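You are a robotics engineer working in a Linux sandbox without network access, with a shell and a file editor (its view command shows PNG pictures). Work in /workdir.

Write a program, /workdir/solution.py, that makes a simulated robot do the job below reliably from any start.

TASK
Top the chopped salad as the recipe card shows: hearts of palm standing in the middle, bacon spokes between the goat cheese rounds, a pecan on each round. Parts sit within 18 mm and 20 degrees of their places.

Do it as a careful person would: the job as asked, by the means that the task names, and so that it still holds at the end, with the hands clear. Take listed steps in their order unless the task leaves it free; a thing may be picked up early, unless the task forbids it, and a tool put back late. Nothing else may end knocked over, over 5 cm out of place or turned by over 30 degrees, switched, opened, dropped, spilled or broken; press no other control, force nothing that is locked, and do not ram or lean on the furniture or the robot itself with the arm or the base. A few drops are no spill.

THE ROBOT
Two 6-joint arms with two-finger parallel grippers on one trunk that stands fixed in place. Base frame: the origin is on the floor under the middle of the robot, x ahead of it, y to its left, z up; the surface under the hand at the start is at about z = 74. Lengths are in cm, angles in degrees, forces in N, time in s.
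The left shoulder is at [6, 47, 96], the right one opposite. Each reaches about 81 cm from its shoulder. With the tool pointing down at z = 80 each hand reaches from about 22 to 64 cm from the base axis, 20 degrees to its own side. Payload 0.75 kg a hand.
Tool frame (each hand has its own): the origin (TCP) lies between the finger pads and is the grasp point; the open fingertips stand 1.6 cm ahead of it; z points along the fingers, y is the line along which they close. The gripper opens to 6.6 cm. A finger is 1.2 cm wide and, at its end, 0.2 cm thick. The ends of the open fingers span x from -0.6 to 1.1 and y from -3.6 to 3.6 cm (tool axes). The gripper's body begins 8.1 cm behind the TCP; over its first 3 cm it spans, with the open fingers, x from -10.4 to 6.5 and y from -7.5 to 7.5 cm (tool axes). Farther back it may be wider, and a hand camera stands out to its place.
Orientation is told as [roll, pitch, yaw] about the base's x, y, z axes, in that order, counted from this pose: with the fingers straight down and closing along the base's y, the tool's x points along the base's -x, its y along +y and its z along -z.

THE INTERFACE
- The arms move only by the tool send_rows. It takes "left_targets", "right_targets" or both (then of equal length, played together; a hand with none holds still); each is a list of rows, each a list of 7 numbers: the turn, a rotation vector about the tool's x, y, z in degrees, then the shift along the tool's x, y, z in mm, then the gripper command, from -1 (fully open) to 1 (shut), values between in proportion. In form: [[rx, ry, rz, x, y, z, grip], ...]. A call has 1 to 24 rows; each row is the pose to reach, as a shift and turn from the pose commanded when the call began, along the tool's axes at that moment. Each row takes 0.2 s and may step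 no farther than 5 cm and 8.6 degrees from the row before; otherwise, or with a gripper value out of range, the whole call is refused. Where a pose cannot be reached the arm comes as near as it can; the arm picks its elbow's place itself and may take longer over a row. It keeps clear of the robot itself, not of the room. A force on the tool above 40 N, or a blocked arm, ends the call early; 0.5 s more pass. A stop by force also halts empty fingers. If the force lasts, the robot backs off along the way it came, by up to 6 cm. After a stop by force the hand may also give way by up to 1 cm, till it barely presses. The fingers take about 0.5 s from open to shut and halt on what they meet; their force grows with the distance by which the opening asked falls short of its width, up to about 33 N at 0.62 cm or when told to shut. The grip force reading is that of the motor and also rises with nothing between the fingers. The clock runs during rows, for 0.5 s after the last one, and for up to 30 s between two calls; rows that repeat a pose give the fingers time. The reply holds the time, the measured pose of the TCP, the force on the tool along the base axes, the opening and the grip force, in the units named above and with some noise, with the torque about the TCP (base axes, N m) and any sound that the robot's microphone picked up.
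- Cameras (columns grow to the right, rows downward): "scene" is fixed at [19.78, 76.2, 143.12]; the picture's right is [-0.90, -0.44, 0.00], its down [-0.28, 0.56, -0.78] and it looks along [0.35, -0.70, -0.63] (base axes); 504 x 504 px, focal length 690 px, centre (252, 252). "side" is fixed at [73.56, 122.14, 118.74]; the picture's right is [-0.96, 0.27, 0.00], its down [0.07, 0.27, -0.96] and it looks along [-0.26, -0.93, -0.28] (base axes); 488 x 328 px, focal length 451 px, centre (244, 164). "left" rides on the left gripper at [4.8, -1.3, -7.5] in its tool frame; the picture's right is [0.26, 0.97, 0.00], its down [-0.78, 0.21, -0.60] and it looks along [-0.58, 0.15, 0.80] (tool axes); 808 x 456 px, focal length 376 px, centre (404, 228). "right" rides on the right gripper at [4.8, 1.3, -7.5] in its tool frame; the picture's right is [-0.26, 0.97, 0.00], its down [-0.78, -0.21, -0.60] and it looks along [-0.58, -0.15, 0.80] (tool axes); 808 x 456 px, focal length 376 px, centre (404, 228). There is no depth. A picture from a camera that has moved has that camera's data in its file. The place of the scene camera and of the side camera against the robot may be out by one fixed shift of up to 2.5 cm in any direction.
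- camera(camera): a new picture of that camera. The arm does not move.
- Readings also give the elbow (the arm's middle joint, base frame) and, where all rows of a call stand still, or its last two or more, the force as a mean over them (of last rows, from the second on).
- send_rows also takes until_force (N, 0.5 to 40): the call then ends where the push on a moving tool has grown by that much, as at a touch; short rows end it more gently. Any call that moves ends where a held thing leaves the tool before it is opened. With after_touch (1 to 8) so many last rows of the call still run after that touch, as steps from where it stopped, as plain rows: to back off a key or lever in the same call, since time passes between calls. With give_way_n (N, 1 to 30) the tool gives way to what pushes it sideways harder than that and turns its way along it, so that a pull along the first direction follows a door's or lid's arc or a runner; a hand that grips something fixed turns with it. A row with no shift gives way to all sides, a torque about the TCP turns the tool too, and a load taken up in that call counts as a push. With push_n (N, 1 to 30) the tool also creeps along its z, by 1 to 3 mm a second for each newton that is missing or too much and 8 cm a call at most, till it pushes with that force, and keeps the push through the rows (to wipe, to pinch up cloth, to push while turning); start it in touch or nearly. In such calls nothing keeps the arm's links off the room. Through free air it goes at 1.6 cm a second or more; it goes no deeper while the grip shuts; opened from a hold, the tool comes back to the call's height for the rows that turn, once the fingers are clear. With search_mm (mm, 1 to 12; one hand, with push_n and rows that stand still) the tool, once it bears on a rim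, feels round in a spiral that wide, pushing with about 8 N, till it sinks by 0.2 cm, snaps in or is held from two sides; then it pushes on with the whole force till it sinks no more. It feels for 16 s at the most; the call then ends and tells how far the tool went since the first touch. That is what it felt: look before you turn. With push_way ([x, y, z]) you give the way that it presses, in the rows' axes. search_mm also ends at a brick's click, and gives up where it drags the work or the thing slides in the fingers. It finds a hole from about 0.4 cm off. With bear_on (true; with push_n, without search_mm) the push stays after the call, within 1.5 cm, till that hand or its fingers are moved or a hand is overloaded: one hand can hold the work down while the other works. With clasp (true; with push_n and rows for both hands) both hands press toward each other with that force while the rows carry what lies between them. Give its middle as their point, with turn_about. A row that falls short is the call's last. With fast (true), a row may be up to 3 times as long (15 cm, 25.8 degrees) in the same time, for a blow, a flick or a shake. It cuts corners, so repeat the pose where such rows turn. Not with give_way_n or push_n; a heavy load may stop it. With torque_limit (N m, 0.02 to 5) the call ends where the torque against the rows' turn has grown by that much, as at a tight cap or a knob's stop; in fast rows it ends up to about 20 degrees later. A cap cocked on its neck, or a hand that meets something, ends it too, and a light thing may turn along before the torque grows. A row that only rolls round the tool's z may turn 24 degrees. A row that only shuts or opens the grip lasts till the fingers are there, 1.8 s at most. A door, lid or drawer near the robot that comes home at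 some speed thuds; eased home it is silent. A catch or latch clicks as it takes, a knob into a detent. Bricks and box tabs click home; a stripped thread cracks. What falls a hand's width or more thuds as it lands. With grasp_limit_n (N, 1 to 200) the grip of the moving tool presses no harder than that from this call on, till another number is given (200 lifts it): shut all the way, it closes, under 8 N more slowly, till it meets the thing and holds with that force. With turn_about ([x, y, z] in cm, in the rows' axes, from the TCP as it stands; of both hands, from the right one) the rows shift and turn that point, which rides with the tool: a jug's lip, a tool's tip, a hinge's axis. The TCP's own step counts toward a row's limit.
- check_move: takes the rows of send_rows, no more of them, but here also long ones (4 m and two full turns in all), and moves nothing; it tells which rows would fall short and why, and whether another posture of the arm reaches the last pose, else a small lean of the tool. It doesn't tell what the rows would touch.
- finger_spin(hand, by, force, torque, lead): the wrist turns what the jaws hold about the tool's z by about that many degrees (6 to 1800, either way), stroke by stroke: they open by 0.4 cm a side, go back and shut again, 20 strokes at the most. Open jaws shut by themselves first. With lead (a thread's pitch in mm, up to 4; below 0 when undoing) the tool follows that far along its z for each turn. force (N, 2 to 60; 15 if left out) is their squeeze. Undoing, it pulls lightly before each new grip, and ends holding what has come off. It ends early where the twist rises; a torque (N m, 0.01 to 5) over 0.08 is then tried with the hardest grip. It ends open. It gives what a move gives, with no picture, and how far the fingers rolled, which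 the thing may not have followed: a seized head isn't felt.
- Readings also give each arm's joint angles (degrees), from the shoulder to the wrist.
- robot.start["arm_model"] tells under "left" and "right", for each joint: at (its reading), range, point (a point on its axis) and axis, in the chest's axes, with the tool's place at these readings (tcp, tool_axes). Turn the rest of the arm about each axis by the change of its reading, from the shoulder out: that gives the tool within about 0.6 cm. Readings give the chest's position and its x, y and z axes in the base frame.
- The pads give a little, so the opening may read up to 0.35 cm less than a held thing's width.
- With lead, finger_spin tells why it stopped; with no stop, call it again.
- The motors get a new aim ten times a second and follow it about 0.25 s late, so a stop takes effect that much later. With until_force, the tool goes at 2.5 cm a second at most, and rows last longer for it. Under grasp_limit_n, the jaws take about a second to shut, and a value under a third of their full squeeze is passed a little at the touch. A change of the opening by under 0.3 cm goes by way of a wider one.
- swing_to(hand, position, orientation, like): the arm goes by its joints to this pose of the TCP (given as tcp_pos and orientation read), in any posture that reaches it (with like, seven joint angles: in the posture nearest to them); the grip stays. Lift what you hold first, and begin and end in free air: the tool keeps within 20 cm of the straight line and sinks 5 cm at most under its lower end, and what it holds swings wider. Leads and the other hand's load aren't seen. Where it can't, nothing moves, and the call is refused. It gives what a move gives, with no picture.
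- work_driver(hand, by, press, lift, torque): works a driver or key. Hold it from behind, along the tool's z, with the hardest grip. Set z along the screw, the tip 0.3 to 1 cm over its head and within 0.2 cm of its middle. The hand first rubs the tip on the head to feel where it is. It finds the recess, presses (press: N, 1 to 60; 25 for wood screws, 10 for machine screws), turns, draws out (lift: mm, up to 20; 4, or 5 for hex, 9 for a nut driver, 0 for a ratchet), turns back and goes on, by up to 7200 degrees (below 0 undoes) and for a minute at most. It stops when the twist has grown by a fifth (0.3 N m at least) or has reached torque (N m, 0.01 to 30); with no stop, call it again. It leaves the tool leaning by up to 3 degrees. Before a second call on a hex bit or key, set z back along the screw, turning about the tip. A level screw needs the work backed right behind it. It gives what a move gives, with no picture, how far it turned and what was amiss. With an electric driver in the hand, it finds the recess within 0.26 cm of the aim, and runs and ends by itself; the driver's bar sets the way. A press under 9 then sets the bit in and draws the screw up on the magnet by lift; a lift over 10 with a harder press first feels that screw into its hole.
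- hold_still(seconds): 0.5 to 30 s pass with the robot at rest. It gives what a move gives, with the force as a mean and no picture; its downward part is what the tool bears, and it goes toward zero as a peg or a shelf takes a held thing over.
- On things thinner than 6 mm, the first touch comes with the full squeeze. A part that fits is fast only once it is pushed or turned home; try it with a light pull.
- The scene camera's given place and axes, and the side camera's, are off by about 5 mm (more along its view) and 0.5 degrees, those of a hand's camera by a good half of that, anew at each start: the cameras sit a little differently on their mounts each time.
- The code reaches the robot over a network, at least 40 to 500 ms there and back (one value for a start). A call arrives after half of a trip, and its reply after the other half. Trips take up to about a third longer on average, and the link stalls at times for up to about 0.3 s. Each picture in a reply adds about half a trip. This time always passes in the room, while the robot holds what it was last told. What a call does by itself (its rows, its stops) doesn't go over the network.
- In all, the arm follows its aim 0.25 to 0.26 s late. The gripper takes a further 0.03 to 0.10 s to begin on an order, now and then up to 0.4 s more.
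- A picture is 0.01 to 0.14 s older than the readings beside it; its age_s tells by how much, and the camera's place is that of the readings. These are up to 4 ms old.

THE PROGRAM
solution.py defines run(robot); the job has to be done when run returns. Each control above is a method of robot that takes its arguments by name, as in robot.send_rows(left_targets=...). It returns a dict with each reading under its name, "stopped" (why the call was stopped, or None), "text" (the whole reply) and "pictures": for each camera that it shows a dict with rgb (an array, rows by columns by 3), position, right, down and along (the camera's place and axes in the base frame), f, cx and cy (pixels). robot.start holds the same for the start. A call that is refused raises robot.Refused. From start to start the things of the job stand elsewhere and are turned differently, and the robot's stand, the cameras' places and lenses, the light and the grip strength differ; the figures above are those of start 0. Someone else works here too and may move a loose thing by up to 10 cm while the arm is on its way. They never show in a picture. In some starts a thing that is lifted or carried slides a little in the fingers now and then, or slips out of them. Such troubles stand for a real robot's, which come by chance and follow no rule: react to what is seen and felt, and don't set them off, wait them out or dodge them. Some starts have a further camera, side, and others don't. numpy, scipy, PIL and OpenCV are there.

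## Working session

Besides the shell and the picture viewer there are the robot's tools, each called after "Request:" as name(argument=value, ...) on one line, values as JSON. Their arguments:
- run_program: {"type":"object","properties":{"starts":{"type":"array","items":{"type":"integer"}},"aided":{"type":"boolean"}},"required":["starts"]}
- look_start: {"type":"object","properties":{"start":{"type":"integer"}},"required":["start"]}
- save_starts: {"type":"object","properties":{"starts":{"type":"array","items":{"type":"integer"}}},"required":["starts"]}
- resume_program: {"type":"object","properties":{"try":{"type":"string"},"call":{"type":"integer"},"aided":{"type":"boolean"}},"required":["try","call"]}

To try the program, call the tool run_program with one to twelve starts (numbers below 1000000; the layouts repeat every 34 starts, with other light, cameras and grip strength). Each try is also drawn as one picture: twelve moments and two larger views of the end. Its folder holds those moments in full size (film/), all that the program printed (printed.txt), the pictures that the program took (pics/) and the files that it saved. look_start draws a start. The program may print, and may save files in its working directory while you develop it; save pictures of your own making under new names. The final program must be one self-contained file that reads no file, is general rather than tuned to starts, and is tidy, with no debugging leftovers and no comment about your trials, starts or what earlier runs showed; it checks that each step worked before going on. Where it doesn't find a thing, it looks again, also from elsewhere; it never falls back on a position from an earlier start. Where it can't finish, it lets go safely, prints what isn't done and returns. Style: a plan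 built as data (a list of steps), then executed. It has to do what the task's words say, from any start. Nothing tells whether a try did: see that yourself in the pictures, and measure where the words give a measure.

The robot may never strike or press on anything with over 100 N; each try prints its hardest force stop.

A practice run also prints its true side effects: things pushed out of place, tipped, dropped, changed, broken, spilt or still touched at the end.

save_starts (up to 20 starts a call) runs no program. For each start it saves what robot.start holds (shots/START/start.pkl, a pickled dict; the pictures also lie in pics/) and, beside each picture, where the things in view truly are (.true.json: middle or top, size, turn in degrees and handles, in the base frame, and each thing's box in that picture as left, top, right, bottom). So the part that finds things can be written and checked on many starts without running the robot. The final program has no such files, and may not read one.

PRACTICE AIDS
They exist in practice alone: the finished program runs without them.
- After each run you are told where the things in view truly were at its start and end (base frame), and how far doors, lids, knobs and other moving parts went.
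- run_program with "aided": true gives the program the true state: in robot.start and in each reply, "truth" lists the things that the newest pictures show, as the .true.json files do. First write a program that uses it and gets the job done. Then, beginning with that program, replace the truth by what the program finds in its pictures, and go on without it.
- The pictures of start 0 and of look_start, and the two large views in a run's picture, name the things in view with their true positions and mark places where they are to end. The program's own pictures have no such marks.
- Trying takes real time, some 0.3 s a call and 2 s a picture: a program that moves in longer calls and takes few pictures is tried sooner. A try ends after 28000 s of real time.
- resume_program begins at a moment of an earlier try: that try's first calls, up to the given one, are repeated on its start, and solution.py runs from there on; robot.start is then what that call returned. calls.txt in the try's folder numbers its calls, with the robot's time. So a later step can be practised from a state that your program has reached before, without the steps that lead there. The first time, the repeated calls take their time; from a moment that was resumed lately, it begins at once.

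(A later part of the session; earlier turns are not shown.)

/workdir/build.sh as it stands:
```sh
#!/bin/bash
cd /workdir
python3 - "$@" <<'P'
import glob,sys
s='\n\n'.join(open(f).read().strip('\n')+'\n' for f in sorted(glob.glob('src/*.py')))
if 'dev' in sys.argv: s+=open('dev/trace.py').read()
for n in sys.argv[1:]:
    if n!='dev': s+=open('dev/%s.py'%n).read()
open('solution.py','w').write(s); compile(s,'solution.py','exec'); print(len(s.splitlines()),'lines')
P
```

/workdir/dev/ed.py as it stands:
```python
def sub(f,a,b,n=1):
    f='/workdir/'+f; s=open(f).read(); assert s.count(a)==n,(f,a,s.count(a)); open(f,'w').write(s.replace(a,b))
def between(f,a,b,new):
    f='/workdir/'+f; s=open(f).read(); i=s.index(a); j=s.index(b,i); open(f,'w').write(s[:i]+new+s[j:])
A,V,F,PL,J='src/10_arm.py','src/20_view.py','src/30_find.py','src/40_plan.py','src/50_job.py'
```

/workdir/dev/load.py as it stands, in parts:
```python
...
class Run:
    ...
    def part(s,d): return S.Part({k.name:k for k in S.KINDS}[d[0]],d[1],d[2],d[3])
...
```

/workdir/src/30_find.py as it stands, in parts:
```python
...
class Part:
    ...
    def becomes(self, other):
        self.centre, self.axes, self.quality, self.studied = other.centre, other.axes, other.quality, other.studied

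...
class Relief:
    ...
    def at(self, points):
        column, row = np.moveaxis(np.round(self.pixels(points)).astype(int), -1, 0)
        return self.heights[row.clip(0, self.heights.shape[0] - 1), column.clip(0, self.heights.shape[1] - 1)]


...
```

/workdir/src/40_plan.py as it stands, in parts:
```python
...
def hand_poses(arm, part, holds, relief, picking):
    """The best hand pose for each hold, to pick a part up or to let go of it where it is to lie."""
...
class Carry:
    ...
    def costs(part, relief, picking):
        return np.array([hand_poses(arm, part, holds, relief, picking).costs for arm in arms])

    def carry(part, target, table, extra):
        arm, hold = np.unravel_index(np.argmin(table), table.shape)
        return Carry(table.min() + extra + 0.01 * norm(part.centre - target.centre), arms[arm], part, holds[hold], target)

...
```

```bash
cd /workdir && cat src/50_job.py
```

```text
# ---------------------------------------------------------------- the job

@dataclass
class Step:
    """A ring of parts on the salad, each pointing outward; angles count in the plate's frame."""
    kind: Kind
    radius: float
    angles: tuple
    base: Kind = None


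PLAN = [Step(PALM, 2.1, (0, 120, 240)),
        Step(BACON, 6.7, (60, 180, 300)),
        Step(CHEESE, 6.7, (0, 120, 240)),
        Step(PECAN, 6.7, (0, 120, 240), base=CHEESE)]

STRICT, LENIENT = 0.78, 0.92                # shares of the tolerances beyond which a part is set right
TRAVEL_HEIGHT = 84.5
OVERLOOK = np.array([7.0, 0.0, -13.0])      # from this near a point, in tool axes, the camera sees all around it
MOVES_PER_STEP, SURVEYS = 24, 6


class Cook:
    def __init__(self, robot):
        self.arms = [Arm(robot, side) for side in ("left", "right")]
        self.scene, self.surveys, self.calibrated, self.share = None, 0, False, STRICT

    # -- getting about

    def travel(self, arm, pose):
        """Go to a pose with the other arm out of the way, and with open fingers unless they hold a part."""
        for other in self.arms:
            if other is not arm and norm(other.aimed[0] - mirrored(other, REST)[0]) > 5:
                self.park(other)
        return self.go(arm, pose)

    def park(self, arm):
        if not self.go(arm, mirrored(arm, REST)):
            raise Trouble(f"the {arm.side} arm does not get out of the way")

    @staticmethod
    def go(arm, pose):
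        """Go to a pose over the tops of all things.  Returns whether the hand got there."""
        for height in (TRAVEL_HEIGHT, TRAVEL_HEIGHT + 4):
            raised = [(np.r_[tip[:2], max(tip[2], height)], axes) for tip, axes in (arm.aimed, pose)]
            if arm.move(*raised, pose, opening=0.0 if arm.load else FULL_OPENING):
                return True
        return False

    # -- looking

    def look_around(self, point, arm=None, sides=3):
        """Views of a point from up to three sides, the handiest first."""
        arm = arm or min(self.arms, key=lambda arm: norm(point - arm.shoulder) + 0.1 * norm(point - arm.aimed[0]))
        outward, views = point - arm.shoulder, []
        yaws = bearing(outward) + np.array([-115, 0, 115])
        for yaw in (yaws if arm.coordinates(*arm.aimed)[5] < yaws[1] else yaws[::-1])[:sides]:
            leans = [leaning_axes(unit(outward[:2]) * lean, yaw) for lean in range(0, 46, 3)]
            poses = [(np.clip(point + axes @ OVERLOOK, [26, -60, TRAVEL_HEIGHT], [68, 60, 110]), axes) for axes in leans]
            self.travel(arm, max(poses, key=lambda pose: min(arm.slack(*pose), 3)))
            views.append(arm.look())
        return views

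    def study(self, part, views):
        seen = self.scene.fit(part.kind, part.centre, views)
        seen.studied = True
        return seen

    def adopt(self, candidates, looks):
        """Take candidates into the scene, the best first: clear ones, and unclear ones that a close look bears out."""
        while candidates := sorted(filter(self.scene.has_room, candidates), key=lambda part: part.merit):
            part = candidates.pop()
            if part.clear or part.studied and part.merit > 0:
                self.scene.parts.append(part)
            elif not part.studied and looks > 0:
                candidates.append(self.study(part, self.look_around(part.centre)))
                looks -= 1

    def survey(self):
        """Look all over the table for what is missing.  Each further survey looks from other places."""
        views = []
        while self.surveys < SURVEYS:
            shift, spin = heading(self.surveys * 130.0) * min(self.surveys, 1) * 3 * [0.5, 1, 0], self.surveys % 2 * 15
            self.surveys += 1
            for arm, (tip, lean, yaw) in product(self.arms, SURVEY):
                self.travel(arm, mirrored(arm, (tip + shift, lean, yaw - spin)))
                views.append(arm.look())
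            if not self.calibrated:
                self.calibrated = calibrate(self.arms, views) < 0.15
                for arm in self.arms:
                    balance(arm, views)
            if self.calibrated and (not self.scene or self.scene.plate_has_moved(views)):
                plate = find_plate(views)
                self.scene = plate and Scene(*plate)
            if self.scene and self.find_parts(views):
                return
            views = views[-2 * len(SURVEY):]
        raise Trouble("not everything was found")

    def find_parts(self, views):
        """Add the missing parts to the scene.  Returns whether all are known then."""
        scene, again = self.scene, self.surveys > 1
        scene.boards = find_boards(views)
        if again:
            views = views + self.look_around(scene.middle)
        for group in ((PALM, CHEESE), (BACON, PECAN)):
            kinds = list(filter(scene.lacks, group))
            places = [place for step in PLAN if again and step.kind in kinds for place in self.open_places(step)]
            self.adopt(scene.candidates(kinds, views, [scene.fit(place.kind, place.centre, views) for place in places]), looks=5)
        return not any(map(scene.lacks, KINDS))

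    def find_again(self, part):
        """Look for a part where it was thought to be, then around there, then all over the table."""
        scene, views = self.scene, self.look_around(part.centre)
        scene.parts.remove(part)
        seen = self.study(part, views)
        candidates = [seen] if seen.clear else scene.candidates([part.kind], views, [seen], (part.centre[:2], 14), tries=4)
        for candidate in candidates:
            candidate.studied |= norm(candidate.centre - part.centre) < 3
        self.adopt(candidates, looks=1)
        if scene.lacks(part.kind):
            self.survey()

    def confirm(self, part, view):
        """The part as this view shows it, if that agrees with what is known of it; else None."""
        seen = refine(part, self.scene.unblocked([view], part.centre, part), [0.4, 0.4, 0.1, 0, 0, 5], 8)
        shift = seen.centre - part.centre
        unmoved = norm(shift) < 0.5 and (seen.clear or part.studied and seen.quality > 0.75 * part.kind.doubt)
        if not unmoved and (seen.merit < 0 or seen.quality < self.scene.fit(part.kind, part.centre, [view], part).quality - 0.08):
            return None
        # In a slanting view, part of the shift is more likely an error in the camera's height.
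        ray, weights = unit(seen.centre - view.place), np.array([1, 1, 2.5])
        seen.centre[:2] -= ray[:2] * (ray @ (weights * shift)) / (ray @ (weights * ray))
        return seen

    def review(self):
        """Look the plate over from three sides and take note of how each part on it sits."""
        scene, views = self.scene, self.look_around(self.scene.middle)
        if scene.plate_has_moved(views):
            return self.survey()
        for part in list(filter(scene.on_plate, scene.parts)):
            seen = scene.fit(part.kind, part.centre, views, part)
            if seen.merit > 0:
                part.becomes(seen)
            elif part in self.scene.parts:
                self.find_again(part)

    # -- handling

    def pick(self, carry):
        """Take the part up.  Returns whether that worked."""
        arm, part = carry.arm, carry.part
        relief = clearances(self.scene, part)
        grasp = hand_poses(arm, part, carry.hold, relief, True)
        hover = (part.centre + grasp.axes[0] @ HOVER, grasp.axes[0])
        seen = self.travel(arm, hover) and self.confirm(part, arm.look())
        if seen:
            part.becomes(seen)
            grasp = hand_poses(arm, part, carry.hold, relief, True)
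        tip, axes = carry.grasp = grasp.tips[0], grasp.axes[0]
        if not seen or not np.isfinite(grasp.costs[0]):
            return False
        if unlikeness(axes, hover[1]) > 0.12 and not self.go(arm, (part.centre + axes @ HOVER, axes)):
            return False
        low = tip - UP * 0.3 * (part.kind.half[2] < 0.6 and not self.scene.perched(part))     # thin parts: right off the floor
        arm.ease_to(low, axes, axes[:, 2] * (part.hull[:, 2].max() + 0.9 - low[2]) / axes[2, 2], grasp.openings[0])
        if norm(tip - arm.pose[0]) < 0.4 + 0.4 * part.kind.half[2] and arm.take_hold() and -0.3 < arm.width - carry.hold.widths[0] < 0.5:
            return True
        self.withdraw(arm, max(grasp.openings[0], min(arm.load + 0.9, FULL_OPENING)))
        return False

    @staticmethod
    def withdraw(arm, opening):
        arm.grip(opening)
        arm.rise(6)

    @staticmethod
    def hold_seen(kind, hold, view):
        """How the part really lies between the fingers.  The larger a shift, the plainer it has to be."""
        axes = view.tool @ hold.axes[0].T
        meant = Part(kind, view.tip - axes @ hold.tips[0], axes)
        part = refine(meant, [view], [0.5, 0.12, 0.4, 0, 0, 3], 8, frame=view.tool)
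        gain = part.quality - kind.match(meant.centre[None], axes[None], [view])[0]
        if part.merit < 0 or gain < 0.15 * norm(part.centre - meant.centre) ** 2:
            return hold
        return Holds(((view.tip - part.centre) @ part.axes)[None], (part.axes.T @ view.tool)[None], np.array([view.width]))

    def place(self, carry):
        """Carry the held part to its goal and let go of it there.  Returns whether it is seen to sit there."""
        arm, part, goal, scene = carry.arm, carry.part, carry.goal, self.scene
        relief = clearances(scene, part)
        release = hand_poses(arm, goal, carry.hold, relief, False)
        arm.rise(4.5)
        self.go(arm, (np.r_[release.tips[0][:2], TRAVEL_HEIGHT], release.axes[0]))
        view = arm.look()
        hold = self.hold_seen(part.kind, carry.hold, view)
        adjusted = hand_poses(arm, goal, hold, relief, False)
        release = adjusted if np.isfinite(adjusted.costs[0]) else release
        moved = scene.on_plate(goal) and scene.plate_has_moved([view]) and scene.plate_has_moved(self.look_around(scene.middle, arm, 2))
        if moved:
            goal, release = self.way_out(arm, part, hold, relief, moved)
        for _ in range(4):
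            if np.isfinite(release.costs[0]) and self.set_down(arm, release):
                break
            arm.setbacks.append((release.tips[0], release.axes[0]))
            goal, release = self.way_out(arm, part, hold, relief, moved)
        else:
            raise Trouble(f"there is no way to set the {part.kind.name} down")
        part.becomes(goal)
        if moved:
            self.survey()
            return True
        seen = self.confirm(part, *self.look_around(part.centre, arm, 1))
        if seen and seen.sits_at(goal, self.share):
            part.becomes(seen)
            return True
        arm.setbacks.append((release.tips[0], release.axes[0]))
        return False

    def set_down(self, arm, release):
        """Lower the held part, and let go of it only if the hand gets there.  Returns whether it did."""
        tip, axes = release.tips[0], release.axes[0]
        if norm((tip - arm.aimed[0])[:2]) > 2 or unlikeness(axes, arm.aimed[1]) > 0.07:
            if not self.go(arm, (np.r_[tip[:2], TRAVEL_HEIGHT], axes)):
                return False
        arm.ease_to(tip, axes, 2.5 * UP)
        if norm(tip - arm.pose[0]) > 1.2:
            arm.rise(4.5)
            return False
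        self.withdraw(arm, release.openings[0])
        return True

    def way_out(self, arm, part, hold, relief, back):
        """Somewhere else to set down a held part that can't go to its goal."""
        spots = [part.centre - UP * part.kind.depth(part.axes)] if back else resting_spots(self.scene, part)
        rests = [Part(part.kind, spot + UP * part.kind.depth(axes), axes) for spot in spots for axes in stances(part.kind, True)]
        options = [(rest, hand_poses(arm, rest, hold, relief, False)) for rest in rests + [copy(part)]]
        return min(options, key=lambda option: option[1].costs[0])

    def bring(self, carry):
        """One pick and place.  Where any of it goes wrong, the part is looked for anew."""
        arm, part = carry.arm, carry.part
        try:
            if not self.pick(carry):
                arm.setbacks.append(carry.grasp)
            elif self.place(carry):
                return
        except Slip:
            arm.setbacks.append(carry.grasp)
            under = arm.pose[0] * [1, 1, 0]
            part.centre = under + UP * (self.scene.relief(part).at(under) + part.kind.half[2])
        self.find_again(part)

    def draw_near(self, drag):
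        """Rest the fingertips on the part's far edge, draw it toward the arm and see where it has got to."""
        arm, part, (tip, axes) = drag.arm, drag.part, drag.start
        if self.travel(arm, (tip + 4 * UP, axes)):
            arm.ease_to(tip, axes, 2.5 * UP, part.kind.size[1])
            arm.move((arm.aimed[0] + drag.stroke - 0.7 * UP, axes), step=0.5, until_force=JAM)
            arm.rise(6)
            part.centre = part.centre + drag.stroke
        self.find_again(part)

    def let_go(self):
        """Set down whatever is still held and take both hands away."""
        for arm in self.arms:
            if arm.load:
                (tip, axes), arm.load = arm.aimed, 0.0
                arm.move((np.r_[tip[:2], TABLE], axes), step=0.5, until_force=2 * TOUCH)
                self.withdraw(arm, min(arm.width + 1.8, FULL_OPENING))
        for arm in self.arms:
            self.park(arm)

    # -- the recipe

    def places(self, step):
        """The step's places, those first that are hardest to reach."""
        scene, height = self.scene, step.kind.half[2] + (step.base.size[2] if step.base else 0)
        places = [Part(step.kind, scene.middle + scene.axes @ heading(angle) * step.radius + UP * height, scene.axes @ turn(UP * angle))
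                  for angle in step.angles]
        return sorted(places, key=lambda place: -min(norm(place.centre - arm.shoulder) for arm in self.arms))

    def occupant(self, place):
        return next((part for part in self.scene.of(place.kind) if part.sits_at(place, self.share)), None)

    def open_places(self, step):
        return [place for place in self.places(step) if not self.occupant(place)]

    def errand(self, step):
        """The parts that may be moved next for a step, and the goals that one of them may go to."""
        scene, goals = self.scene, self.open_places(step)
        seated = [self.occupant(place) for place in self.places(step)]
        loose = [part for part in scene.of(step.kind) if part not in seated]
        for top, part in product(scene.parts, loose):
            if top.rests_on(part):
                return [top], [Part(top.kind, spot + UP * top.kind.half[2], np.eye(3)) for spot in resting_spots(scene, top)[:2]]
        for goal, base in product(goals, scene.of(step.base)):
            if goal.rests_on(base):
                goal.centre[:2] = (goal.centre[:2] + base.centre[:2]) / 2
        return loose, goals

    def serve(self, step):
        """Bring one loose part to an open place, or nearer to it."""
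        scene, (loose, goals) = self.scene, self.errand(step)
        carry = next(filter(None, (plan_carry(self.arms, scene, loose, goal) for goal in goals)), None)
        drags = () if carry and carry.cost < DEAR else (plan_drag(self.arms, scene, part) for part in loose)
        unsure = [part for part in ([carry.part] if carry else loose) if not part.studied and not (carry and scene.lies_plainly(part))]
        if unsure:
            self.find_again(unsure[0])
        elif drag := next(filter(None, drags), None):
            self.draw_near(drag)
        elif carry:
            self.bring(carry)
        elif self.share == STRICT:      # what no hand can better may stay, if it is within the tolerances
            self.share = LENIENT
        else:
            scene.parts = [part for part in scene.parts if part not in loose]
            self.survey()

    def complete(self, steps):
        """Work till a look over the plate shows all of these steps done."""
        reviewed = False
        for _ in range(MOVES_PER_STEP):
            step = next((step for step in steps if self.open_places(step)), None)
            if step:
                self.serve(step)
            elif reviewed:
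                return
            else:
                self.review()
            reviewed = not step
        raise Trouble("the parts would not stay in their places")


def run(robot):
    cook = Cook(robot)
    try:
        cook.survey()
        for done in range(len(PLAN)):
            cook.complete(PLAN[:done + 1])
        print("The salad is topped.")
    except (Trouble, robot.Refused) as trouble:
        missing = [(len(cook.open_places(step)) if cook.scene else EACH, step.kind.name) for step in PLAN]
        print(f"Not finished: {trouble}. Not in place:", ", ".join(f"{count} x {name}" for count, name in missing if count))
    try:
        cook.let_go()
    except (Trouble, robot.Refused) as trouble:
        print(f"The hands are not clear: {trouble}.")
```

```bash
cd /workdir && cat src/40_plan.py
```

```text
# ---------------------------------------------------------------- planning picks and places

PLINTH, PLINTH_TOP = 19.0, 85.0                     # the robot's stand ends at this x and z
CARD_FOOT, CARD_SLOPE = 70.0, 0.4                   # the recipe card leans back from beyond this x
HAND_OVER = np.array([33.0, 0.0, 0.0])              # both hands reach here with ease
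HOP = 2.5                                           # the cost of setting a part down on its way
FAR, DEAR, STROKE = 67.0, 15.0, 4.5                 # beyond this reach and cost, a flat part is first drawn this much nearer
HOVER = np.array([2.0, 0.0, -6.5])                  # from this near a part, in tool axes, the camera has the last look at it
FLIP = turn([0, 180, 0])

# Points on a finger (y counts outward from its pad) and on the gripper's body, from the fingertips.
FINGER_POINTS = np.array([[x, y, -back] for back in (0, 0.6, 1.3, 2.2, 3.4, 5, 7)
                          for x in (-0.55 - 0.16 * back, 0.5 + 0.3 * back) for y in (0, 0.2 + 0.36 * back)])
BODY_POINTS = np.array([[-2.3 + 8.5 * x, 7.5 * y, -9.2] for x, y in product(np.linspace(-1, 1, 8), repeat=2) if 1 in (abs(x), abs(y))]
                       + [[-11.5, 0, -13], [-10.5, 2.5, -16], [-10.5, -2.5, -16]])


@dataclass
class Holds:
    """Ways to hold a part: the fingertips' place and the tool's axes in its frame, and its width there."""
    tips: np.ndarray
    axes: np.ndarray
    widths: np.ndarray

    def __getitem__(self, index):
        return Holds(self.tips[[index]], self.axes[[index]], self.widths[[index]])


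@dataclass
class Poses:
    """For each hold, the best pose of the hand, its opening and what it costs."""
    costs: np.ndarray
    tips: np.ndarray
    axes: np.ndarray
    openings: np.ndarray


def holds_of(kind, perched):
    """A pecan may also be held by its ends, but not on a round, which the fingers would take along."""
    yaws = {BACON: (0, 180), PECAN: (0,) if perched else (0, 90)}.get(kind, (0,))
    pitches = np.arange(-90, 90, 7.5) if kind is PALM else np.arange(-45, 46, 7.5)
    yaw, pitch = np.array(list(product(yaws, pitches))).T
    axes = tool_axes(yaw, pitch)
    if kind is PALM:
        tips = 0.7 * axes[:, :, 2]
    else:       # the fingertips' lower corner lies under the part's middle, just clear of the floor
        tips = axes[:, :, 2] * [0.55, 0.55, 0] - UP * (kind.half[2] - 0.15 - 0.5 * abs(np.sin(np.radians(pitch))))[:, None]
    return Holds(tips, axes, np.where(yaw == 90, kind.size[0], kind.size[1]))


def symmetries(kind):
    if kind.round:
        spins = turn(UP * np.arange(0, 360, 15.0)[:, None])
        return np.concatenate([spins, spins @ FLIP]) if kind is PALM else spins
    return turn(UP * np.array([[0], [180]] if kind is PECAN else [[0]]))


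def liberties(kind, picking):
    """Turns (roll, pitch, yaw) by which the hand may miss a hold, the gaps beside the part, and their costs."""
    def steps(size, count):
        return size * np.arange(-count, count + 1)

    if picking:     # the closing fingers turn a long part into line with them
        turns = np.array(list(product(steps(8, 2), [0], steps(11, {BACON: 4, PECAN: 2}.get(kind, 0)))))
        costs = ((turns / [9, 1, 18 if kind is BACON else 13]) ** 2).sum(axis=1)
    else:           # a part that is let go of aslant settles on its base
        turns = np.array(list(product(steps(7, 5), steps(7, 3), steps(5, 0 if kind.round else 1))))
        turns = turns[norm(turns / [36 if kind is BACON else 26, 26, 26], axis=1) < 1]
        costs = ((turns / ([10, 10, 1] if kind is PALM else [15, 15, 7])) ** 2).sum(axis=1)
    return np.tile(turns, (2, 1)), np.repeat([0.9, 0.45], len(turns)), np.r_[costs, costs + 1.2]


def hand_poses(arm, part, holds, relief, picking):
    """The best hand pose for each hold, to pick a part up or to let go of it where it is to lie."""
    kind, count = part.kind, len(holds.widths)
    turns, gaps, costs = liberties(kind, picking)
    level = turn(UP * (bearing(holds.axes[:, :, 1]) - 90)[:, None])
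    misses = turn(turns @ level.transpose(0, 2, 1))
    alike = part.axes @ symmetries(kind)
    frames = (alike[None, :, None] @ misses[:, None]).reshape(count, -1, 3, 3)
    axes = frames @ holds.axes[:, None]
    tips = part.centre + apply(frames, holds.tips[:, None])
    askew = np.radians(abs(turns[:, 2])) * picking
    openings = np.tile(holds.widths[:, None] / np.cos(askew) + 1.6 * np.tan(askew) + 2 * gaps, len(alike))
    endwise = holds.widths[:, None] > kind.size[1] + 0.5        # held by its ends, a part does not come into line
    costs = np.tile(costs + endwise * (0.6 + 20 * askew), len(alike)) + 3 * np.maximum(openings - FULL_OPENING, 0)

    lean, slack = angle_between(axes[..., 2], -UP), np.full(axes.shape[:2], -1.0)
    slack[lean < 56] = arm.slack(tips[lean < 56], axes[lean < 56])
    costs = costs + 0.5 * (lean / 40) ** 2 + 0.7 * ramp(slack, 2.5, 0) + ramp(slack, 1, 0) + 0.02 * unlikeness(axes, arm.aimed[1])
    for tip, failed in arm.setbacks:
        costs += 1.5 * np.exp(-(norm(tips - tip, axis=2) / 4) ** 2 - unlikeness(axes, failed) / 0.15)
    costs = np.where(slack > 0, costs, np.inf)
    rows, short = np.arange(count)[:, None], np.argsort(costs, axis=1)[:, :150]
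    costs, tips, axes, frames, openings = (values[rows, short] for values in (costs, tips, axes, frames, openings.clip(0, FULL_OPENING)))

    finger = FINGER_POINTS + openings[..., None, None] * [0, 0.5, 0]
    closed = FINGER_POINTS[:4] + np.broadcast_to(holds.widths[:, None], costs.shape)[..., None, None] * [0, 0.5, 0]
    body = np.broadcast_to(BODY_POINTS, (*costs.shape, *BODY_POINTS.shape))
    points = np.concatenate([finger, finger * [1, -1, 1], closed, closed * [1, -1, 1], body], axis=2)
    points = tips[..., None, :] + points @ axes.swapaxes(2, 3)
    rise, safe_rise = (np.maximum((ground.at(points) + 0.12 - points[..., 2]).max(axis=2), 0) for ground in relief)
    if picking:
        limit, daring = 0.55 * kind.half[2] + 0.2, 2.5
    else:
        limit, daring, hull = 1.3, 1.0, part.centre + kind.hull[::2] @ frames.swapaxes(2, 3)
        rise = np.maximum(rise, (relief[0].at(hull) + 0.1 - hull[..., 2]).max(axis=2))
    toward_card = (points[..., 0] - CARD_SLOPE * (points[..., 2] - TABLE)).max(axis=2) - CARD_FOOT
    fits = (rise < daring * limit) & (toward_card < max(part.centre[0] + 3.5 - CARD_FOOT, 2.5))
    for swept in [points, points + apply(axes, HOVER)[..., None, :]][:1 + picking]:
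        fits &= (swept[..., 0] > PLINTH - 6 * (swept[..., 2] > PLINTH_TOP)).all(axis=2)
    costs = np.where(fits, costs + 2.5 * (rise / limit) ** 2 + np.clip(safe_rise - rise, 0, 1.5) + 0.2 * np.maximum(toward_card, 0), np.inf)
    best = rows[:, 0], np.argmin(costs, axis=1)
    return Poses(costs[best], tips[best] + UP * np.minimum(rise[best], limit)[:, None], axes[best], openings[best])


def clearances(scene, *without):
    """The relief with the least margin that the hand needs, and with a comfortable one."""
    relief = scene.relief(*without)
    return relief.widened(0.2), relief.widened(0.8)


def resting_spots(scene, part):
    """Free level places for setting a part down: near the hand-over point and near to each arm."""
    relief, grid = scene.relief(part), flat_grid((42, 0), (17, 38), 1.0, 0.0).reshape(-1, 3)
    around = relief.at(grid[:, None] + np.concatenate([heading(np.arange(0, 360, 20.0)) * r for r in (0, 1.5, 3, 4.6)]))
    free, spots = np.ptp(around, axis=1) < 0.05, []
    free &= around[:, 0] < BOARD_TOP + 0.05
    for wish in HAND_OVER + [[0, 0, 0], [0, 9, 0], [0, -9, 0], [7, 26, 0], [7, -26, 0]]:
        if free.any():
            nearest = np.argmin(np.where(free, norm(grid - wish, axis=1), np.inf))
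            spots.append(grid[nearest] + UP * around[nearest, 0])
            free &= norm(grid - grid[nearest], axis=1) > 5
    return spots


def stances(kind, lying_too):
    """The ways in which a part can be set down."""
    if not kind.round:
        return [turn(UP * yaw) for yaw in range(0, 360 if kind is BACON else 180, 30)]
    return [np.eye(3)] + [turn(UP * yaw) @ turn([90, 0, 0]) for yaw in range(0, 180, 45) if lying_too and kind is PALM]


@dataclass
class Carry:
    """One pick and place."""
    cost: float
    arm: Arm
    part: Part
    hold: Holds
    goal: Part
    grasp: tuple = None     # the hand's pose at the pick, once that is settled


def plan_carry(arms, scene, parts, goal):
    """The first carry of the cheapest way to bring one of the parts to the goal, or None."""
    kind, holds = goal.kind, holds_of(goal.kind, any(map(scene.perched, parts)))
    reliefs = {part: clearances(scene, part) for part in parts}

    def costs(part, relief, picking):
        return np.array([hand_poses(arm, part, holds, relief, picking).costs for arm in arms])

    def carry(part, target, table, extra):
        arm, hold = np.unravel_index(np.argmin(table), table.shape)
        return Carry(table.min() + extra + 0.01 * norm(part.centre - target.centre), arms[arm], part, holds[hold], target)

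    picks = {part: costs(part, reliefs[part], True) for part in parts}
    places = {part: costs(goal, reliefs[part], False) for part in parts}
    options = [carry(part, goal, picks[part] + places[part], 0) for part in parts]
    if min(option.cost for option in options) > HOP + 0.5:
        part = min(parts, key=lambda part: picks[part].min() + min(places[part].min(), 9))
        for spot, axes in product(resting_spots(scene, part), stances(kind, part.tilt > 45)):
            rest = Part(kind, spot + UP * kind.depth(axes), axes)
            onward = (costs(rest, reliefs[part], True) + places[part]).min()
            if rest.tilt > 45:
                onward = min(onward, 3 * HOP + 0.1 * norm((spot - HAND_OVER)[:2]))
            promising = picks[part].min() + onward + HOP < min(option.cost for option in options)
            if promising and (norm(rest.centre - part.centre) > 1 or norm(rest.axes - part.axes) > 0.3):
                options.append(carry(part, rest, picks[part] + costs(rest, reliefs[part], False), onward + HOP))
    best = min(options, key=lambda option: option.cost)
    return best if np.isfinite(best.cost) else None



@dataclass
class Drag:
    """A stroke of the fingertips that draws a part over the table."""
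    arm: Arm
    part: Part
    start: tuple
    stroke: np.ndarray


def plan_drag(arms, scene, part):
    """The stroke that draws a flat part in from the edge of an arm's reach, or None."""
    arm = min(arms, key=lambda arm: norm(part.centre - arm.shoulder))
    reach = (part.centre - arm.shoulder) * [1, 1, 0]
    if part.kind.round or scene.on_plate(part) or norm(reach) < FAR:
        return None
    out, relief = unit(reach), scene.relief(part).widened(0.4)
    for beyond, lean in product((2.2, 1.8, 1.4, 1.0, 0.6, 0.2, -0.2), (45, 49, 53)):
        tip, axes = part.centre + beyond * out, leaning_axes(lean * out[:2], bearing(out))
        body = tip + BODY_POINTS @ axes.T - out * np.linspace(0, STROKE, 3)[:, None, None]
        if arm.slack(tip, axes) > 0 and (body[..., 2] > relief.at(body) + 0.5).all():
            return Drag(arm, part, (tip, axes), -STROKE * out)
    return None
```

```bash
cd /workdir && cp -r src src_026 && PYTHONPATH=dev python3 - <<'P'
from ed import *
sub(PL,"(45, 49, 53))","(41, 45, 49, 53, 37))")
sub(PL,"relief.at(body) + 0.5","relief.at(body) + 0.2")
sub(PL,"else None\n\n\n\n@dataclass\nclass Drag","else None\n\n\n@dataclass\nclass Drag")
sub(J,"""            part.becomes(seen)
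            grasp = hand_poses(arm, part, carry.hold, relief, True)
""","""            adjusted = hand_poses(arm, seen, carry.hold, relief, True)
            grasp = adjusted if np.isfinite(adjusted.costs[0]) or norm(seen.centre - part.centre) > 0.4 else grasp
            part.becomes(seen)
""")
P
./build.sh dev; cat src/10_arm.py
```

```text
1572 lines
"""Top the chopped salad as the recipe card shows.

Both hand cameras survey the table.  The same pictures calibrate the arms against the
marble's veins and locate the plate and the parts.  The recipe is a list of steps; each is
carried out by planned picks and places, and is checked in new pictures.
Lengths are in cm, angles in degrees, all in the base frame unless told otherwise.
"""
from copy import copy
from dataclasses import dataclass
from itertools import combinations, islice, product

import cv2
import numpy as np
from numpy.linalg import norm
from scipy.optimize import least_squares
from scipy.spatial.transform import Rotation

# ---------------------------------------------------------------- geometry

TABLE = 74.0
UP = np.array([0.0, 0.0, 1.0])
DOWN = np.diag([-1.0, 1.0, -1.0])      # tool axes with the fingers straight down
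TIP = np.array([0.38, 0.0, 1.6])       # the point between the fingertips, tool frame
TIP_CORNER = np.array([0.87, 3.35, 1.6])
FULL_OPENING = 6.6
TOUCH, JAM, SQUEEZE = 4.5, 18.0, 12.0  # forces in N
STIFFNESS = 13000.0                    # of the arm about its shoulder, in N cm per radian
TRUNK = 16.0                           # the wrist has to stay ahead of this x


def unit(v):
    return v / np.maximum(norm(v, axis=-1, keepdims=True), 1e-9)


def wrap(angle, period=360.0):
    return (angle + period / 2) % period - period / 2


def heading(angle):
    a = np.radians(angle)
    return np.stack([np.cos(a), np.sin(a), 0 * a], axis=-1)


def bearing(v):
    return np.degrees(np.arctan2(v[..., 1], v[..., 0]))


def angle_between(a, b):
    return np.degrees(np.arccos(np.clip((unit(a) * unit(b)).sum(-1), -1, 1)))


def turn(rotvec):
    v = np.asarray(rotvec, float)
    return Rotation.from_rotvec(v.reshape(-1, 3), degrees=True).as_matrix().reshape(*v.shape, 3)


def rotvec_of(axes):
    return Rotation.from_matrix(axes).as_rotvec(degrees=True)


def apply(axes, v):
    return (axes @ np.asarray(v, float)[..., None])[..., 0]


def swing(a, b):
    """The shortest turn that takes direction a to direction b."""
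    return turn(unit(np.cross(a, b)) * angle_between(a, b)[..., None])


def unlikeness(axes, others):
    """About the square of the angle between two sets of axes, in radians."""
    return 3 - (axes * others).sum(axis=(-2, -1))


def tool_axes(yaw, pitch=0.0, roll=0.0):
    """Tool axes whose closing line lies across yaw and is inclined by roll."""
    angles = np.stack(np.broadcast_arrays(yaw, roll, pitch), axis=-1)
    axes = Rotation.from_euler("ZXY", angles.reshape(-1, 3), degrees=True).as_matrix()
    return axes.reshape(*angles.shape, 3) @ DOWN


def leaning_axes(lean, yaw):
    """Tool axes turned by yaw, then leant so that the fingers point along lean."""
    return turn([lean[1], -lean[0], 0]) @ turn(UP * yaw) @ DOWN


def bridge(start, end):
    """The fewest poses, ending with end, that lead there from start in steps that a row may take."""
    shift, twist = end[0] - start[0], rotvec_of(start[1].T @ end[1])
    count = int(max(norm(shift) / 4.8, norm(twist) / 8.4)) + 1
    return [(start[0] + shift * i / count, start[1] @ turn(twist * i / count)) for i in range(1, count + 1)]


# ---------------------------------------------------------------- arms

class Trouble(Exception):
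    """Something that keeps a step from being finished."""


class Slip(Exception):
    """A held part has left the fingers."""


class Arm:
    """One arm.  Poses are true poses of the point between the fingertips and the tool's axes."""

    def __init__(self, robot, side):
        self.robot, self.side, self.reply = robot, side, robot.start
        self.sign = 1 if side == "left" else -1
        model, chest = robot.start["arm_model"][side], np.array(robot.start["chest position"])
        points, tcp = np.array(model["point"]) + chest, np.array(model["tcp"]) + chest
        self.shoulder = points[1]
        self.upper, self.fore = norm(points[3] - points[1]), norm(points[5] - points[3])
        self.hand = norm(tcp - points[5])
        self.lowest = np.arcsin((points[3] - points[1])[2] / self.upper) - np.radians(model["range"][1][1] - model["at"][1])
        axes, picture = Rotation.from_matrix(np.transpose(model["tool_axes"])).as_matrix(), robot.start["pictures"][side]
        self.mount_place = axes.T @ (picture["position"] - tcp)
        self.mount_axes = axes.T @ camera_axes(picture)
        self.errors = np.zeros(12)         # six joint offsets, the camera's turn and its shift
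        self.marble = np.array([5.2, 0.11, 0.07], np.float32)
        self.aim = (tcp, DOWN)             # the commanded TCP pose, as the motors count it
        self.opening = FULL_OPENING
        self.load = 0.0                    # the width of the part in the fingers
        self.setbacks = []                 # poses at which a pick or a release went wrong

    def linkage(self, tcp, axes):
        """Axis and pivot of each of the six joints at a TCP pose."""
        wrist = tcp - self.hand * axes[..., 2]
        span = norm(wrist - self.shoulder, axis=-1, keepdims=True)
        out = (wrist - self.shoulder) / span
        across = unit(np.cross(UP, out))
        along = (self.upper ** 2 - self.fore ** 2 + span ** 2) / (2 * span)
        elbow = self.shoulder + along * out + np.sqrt(np.maximum(self.upper ** 2 - along ** 2, 0)) * np.cross(out, across)
        forearm = unit(wrist - elbow)
        hinge = unit(np.cross(forearm, axes[..., 2]))
        return [(UP, self.shoulder), (across, self.shoulder), (across, elbow),
                (forearm, wrist), (hinge, wrist), (axes[..., 2], wrist)]

    def with_offsets(self, tcp, axes, offsets):
        for (axis, pivot), offset in zip(self.linkage(tcp, axes)[::-1], offsets[::-1]):
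            change = turn(axis * offset)
            tcp, axes = pivot + apply(change, tcp - pivot), change @ axes
        return tcp, axes

    def true_camera(self, tcp, axes, errors):
        tcp, axes = self.with_offsets(tcp, axes, errors[:6])
        return tcp + apply(axes, self.mount_place + errors[9:]), axes @ turn(errors[6:9]) @ self.mount_axes

    def leeway(self, wrist):
        """How much farther the wrist could stretch, given how low the upper arm can go."""
        level, height = norm((wrist - self.shoulder)[..., :2], axis=-1), (wrist - self.shoulder)[..., 2]
        slope = np.maximum(np.arctan2(height, level), self.lowest)
        return self.fore - 0.6 - np.hypot(level - self.upper * np.cos(slope), height - self.upper * np.sin(slope))

    def slack(self, tip, axes):
        """The wrist's leeway at a pose; negative where the pose is out of bounds."""
        tcp = tip - apply(axes, TIP)
        _, (across, _), _, (forearm, wrist), (hinge, _), _ = self.linkage(tcp, axes)
        bend = angle_between(forearm, axes[..., 2])
        fit = (angle_between(hinge, axes[..., 1]) < 163) & (angle_between(hinge, across) < 75)
        fit &= (bend > 15) & (bend < 118) & (norm((wrist - self.shoulder)[..., :2], axis=-1) > 17) & (wrist[..., 0] > TRUNK)
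        return np.where(fit, self.leeway(wrist), -99.0)

    def reading(self):
        angles = Rotation.from_euler("xyz", self.reply[self.side + "_orientation"], degrees=True)
        return np.array(self.reply[self.side + "_tcp_pos"], float), angles.as_matrix() @ DOWN

    def true_pose(self, tcp, axes):
        tcp, axes = self.with_offsets(tcp, axes, self.errors[:6])
        return tcp + axes @ TIP, axes

    @property
    def pose(self):
        return self.true_pose(*self.reading())

    @property
    def aimed(self):
        return self.true_pose(*self.aim)

    @property
    def width(self):
        return self.reply[self.side + "_width"]

    @property
    def support(self):
        """The upward force on the hand, from its share across the arm: along it, the reading is mostly friction."""
        out = unit(self.reading()[0] - self.shoulder)
        across = UP - out * out[2]
        return across @ self.reply[self.side + "_contact_force"] / across[2]

    def coordinates(self, tip, axes):
        """Place, lean and yaw, the yaw counted so that paths avoid the wrist's end stops."""
        lean = swing(-UP, axes[:, 2])
        tilt = rotvec_of(lean)
        outward = bearing(tip - (self.hand + TIP[2]) * axes[:, 2] - self.shoulder)
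        return np.r_[tip, -tilt[1], tilt[0], outward + wrap(bearing(-(lean.T @ axes)[:, 0]) - outward)]

    def motor_pose(self, coordinates):
        """The TCP pose to command, leant outward as far as the arm's length calls for."""
        tip, lean, yaw = coordinates[:3], coordinates[3:5].copy(), coordinates[5]
        for _ in range(40):
            axes = leaning_axes(lean, yaw)
            wrist = tip - axes @ TIP - self.hand * axes[:, 2]
            excess = -self.leeway(wrist) - 0.3
            if excess < 0.01 or norm(lean) > 60:
                break
            lean += unit((wrist - self.shoulder)[:2]) * min(2.5 * excess, 4.0)
        return self.with_offsets(tip - axes @ TIP, axes, -self.errors[:6])

    def path(self, poses, step):
        """Motor poses through the given poses, close enough together to serve as rows."""
        rows, here = [self.aim], self.coordinates(*self.aimed)
        for pose in poses:
            there = self.coordinates(*pose)
            change = there - here
            count = int(max(norm(change[:3]) / step, (norm(change[3:5]) + abs(change[5])) / 7.5)) + 1
            for i in range(count):
                rows += bridge(rows[-1], self.motor_pose(here + change * (i + 1) / count))
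            here = there
        return rows[1:]

    def send(self, poses, openings, **options):
        """Play motor poses as rows.  Returns False if the robot did not play them to the end."""
        for first in range(0, len(poses), 20):
            chunk, (tcp, axes) = poses[first:first + 20], self.aim
            rows = [[*rotvec_of(axes.T @ a), *(axes.T @ (p - tcp) * 10), 1 - 2 * opening / FULL_OPENING]
                    for (p, a), opening in zip(chunk, openings[first:])]
            self.reply = self.robot.send_rows(**{self.side + "_targets": np.array(rows).tolist()}, **options)
            self.opening = openings[first + len(chunk) - 1]
            played = not self.reply["stopped"] and norm(self.reading()[0] - chunk[-1][0]) < 3.5
            self.aim = chunk[-1] if played else self.reading()
            if self.width < self.load - 0.5 and not self.take_hold():
                raise Slip
            if not played:
                return False
        if norm(self.reading()[0] - self.aim[0]) > 1.5:     # more than the joints give: the robot has shifted its aim
            self.aim = self.reading()[0], self.aim[1]
        return True

    def move(self, *poses, opening=None, step=3.5, hold=1, **options):
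        rows = self.path(poses, step)
        rows += [rows[-1]] * hold
        opening = self.opening if opening is None else float(np.clip(opening, 0, FULL_OPENING))
        return self.send(rows, [opening] * len(rows), **options)

    def ease_to(self, tip, axes, back, opening=None):
        """Come to a pose from tip + back, making up for how the soft joints trail their aim.

        The last part of the way is felt, and it ends where the hand comes to bear on something.
        """
        self.move((self.aimed[0] + tip + back - self.pose[0], axes), opening=opening, step=2.0)
        stops = 0
        for stage in [unit(back) * 0.7] + [0.0] * 5:
            if norm(tip - self.pose[0]) < 0.15 or self.support > TOUCH or stops > 1:
                break
            played = self.move((self.aimed[0] + tip + stage - self.pose[0], axes), step=0.5, until_force=JAM)
            stops = 0 if played else stops + 1

    def rise(self, height):
        """Go straight up.  On any other line the soft joints would first slide the hand sideways."""
        tip, axes = self.aimed
        self.move((tip + height * UP, axes), step=1.2, hold=0)

    def grip(self, opening, **options):
        """Move the fingers, after easing off whatever the hand bears on so that they don't drag it."""
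        self.load = 0.0
        if self.support > 0.6 * TOUCH:
            reach = (self.aim[0] - self.shoulder) * [1, 1, 0]
            lift = min((self.support - 1) * norm(reach) ** 2 / STIFFNESS, 1.4)
            self.send([(self.aim[0] + lift * (UP + 0.2 * unit(reach)), self.aim[1])], [self.opening])
        self.send([self.aim] * 3, [opening] * 3, **options)

    def take_hold(self):
        """Shut the fingers till they stand still.  Returns whether there is something between them."""
        for _ in range(4):
            before = self.width
            self.grip(0.0, grasp_limit_n=SQUEEZE)
            if self.width > before - 0.08:
                break
        self.load = self.width if self.width > 0.5 else 0.0
        return self.load > 0

    def look(self):
        return View(self, self.robot.camera(camera=self.side)["pictures"][self.side])
```

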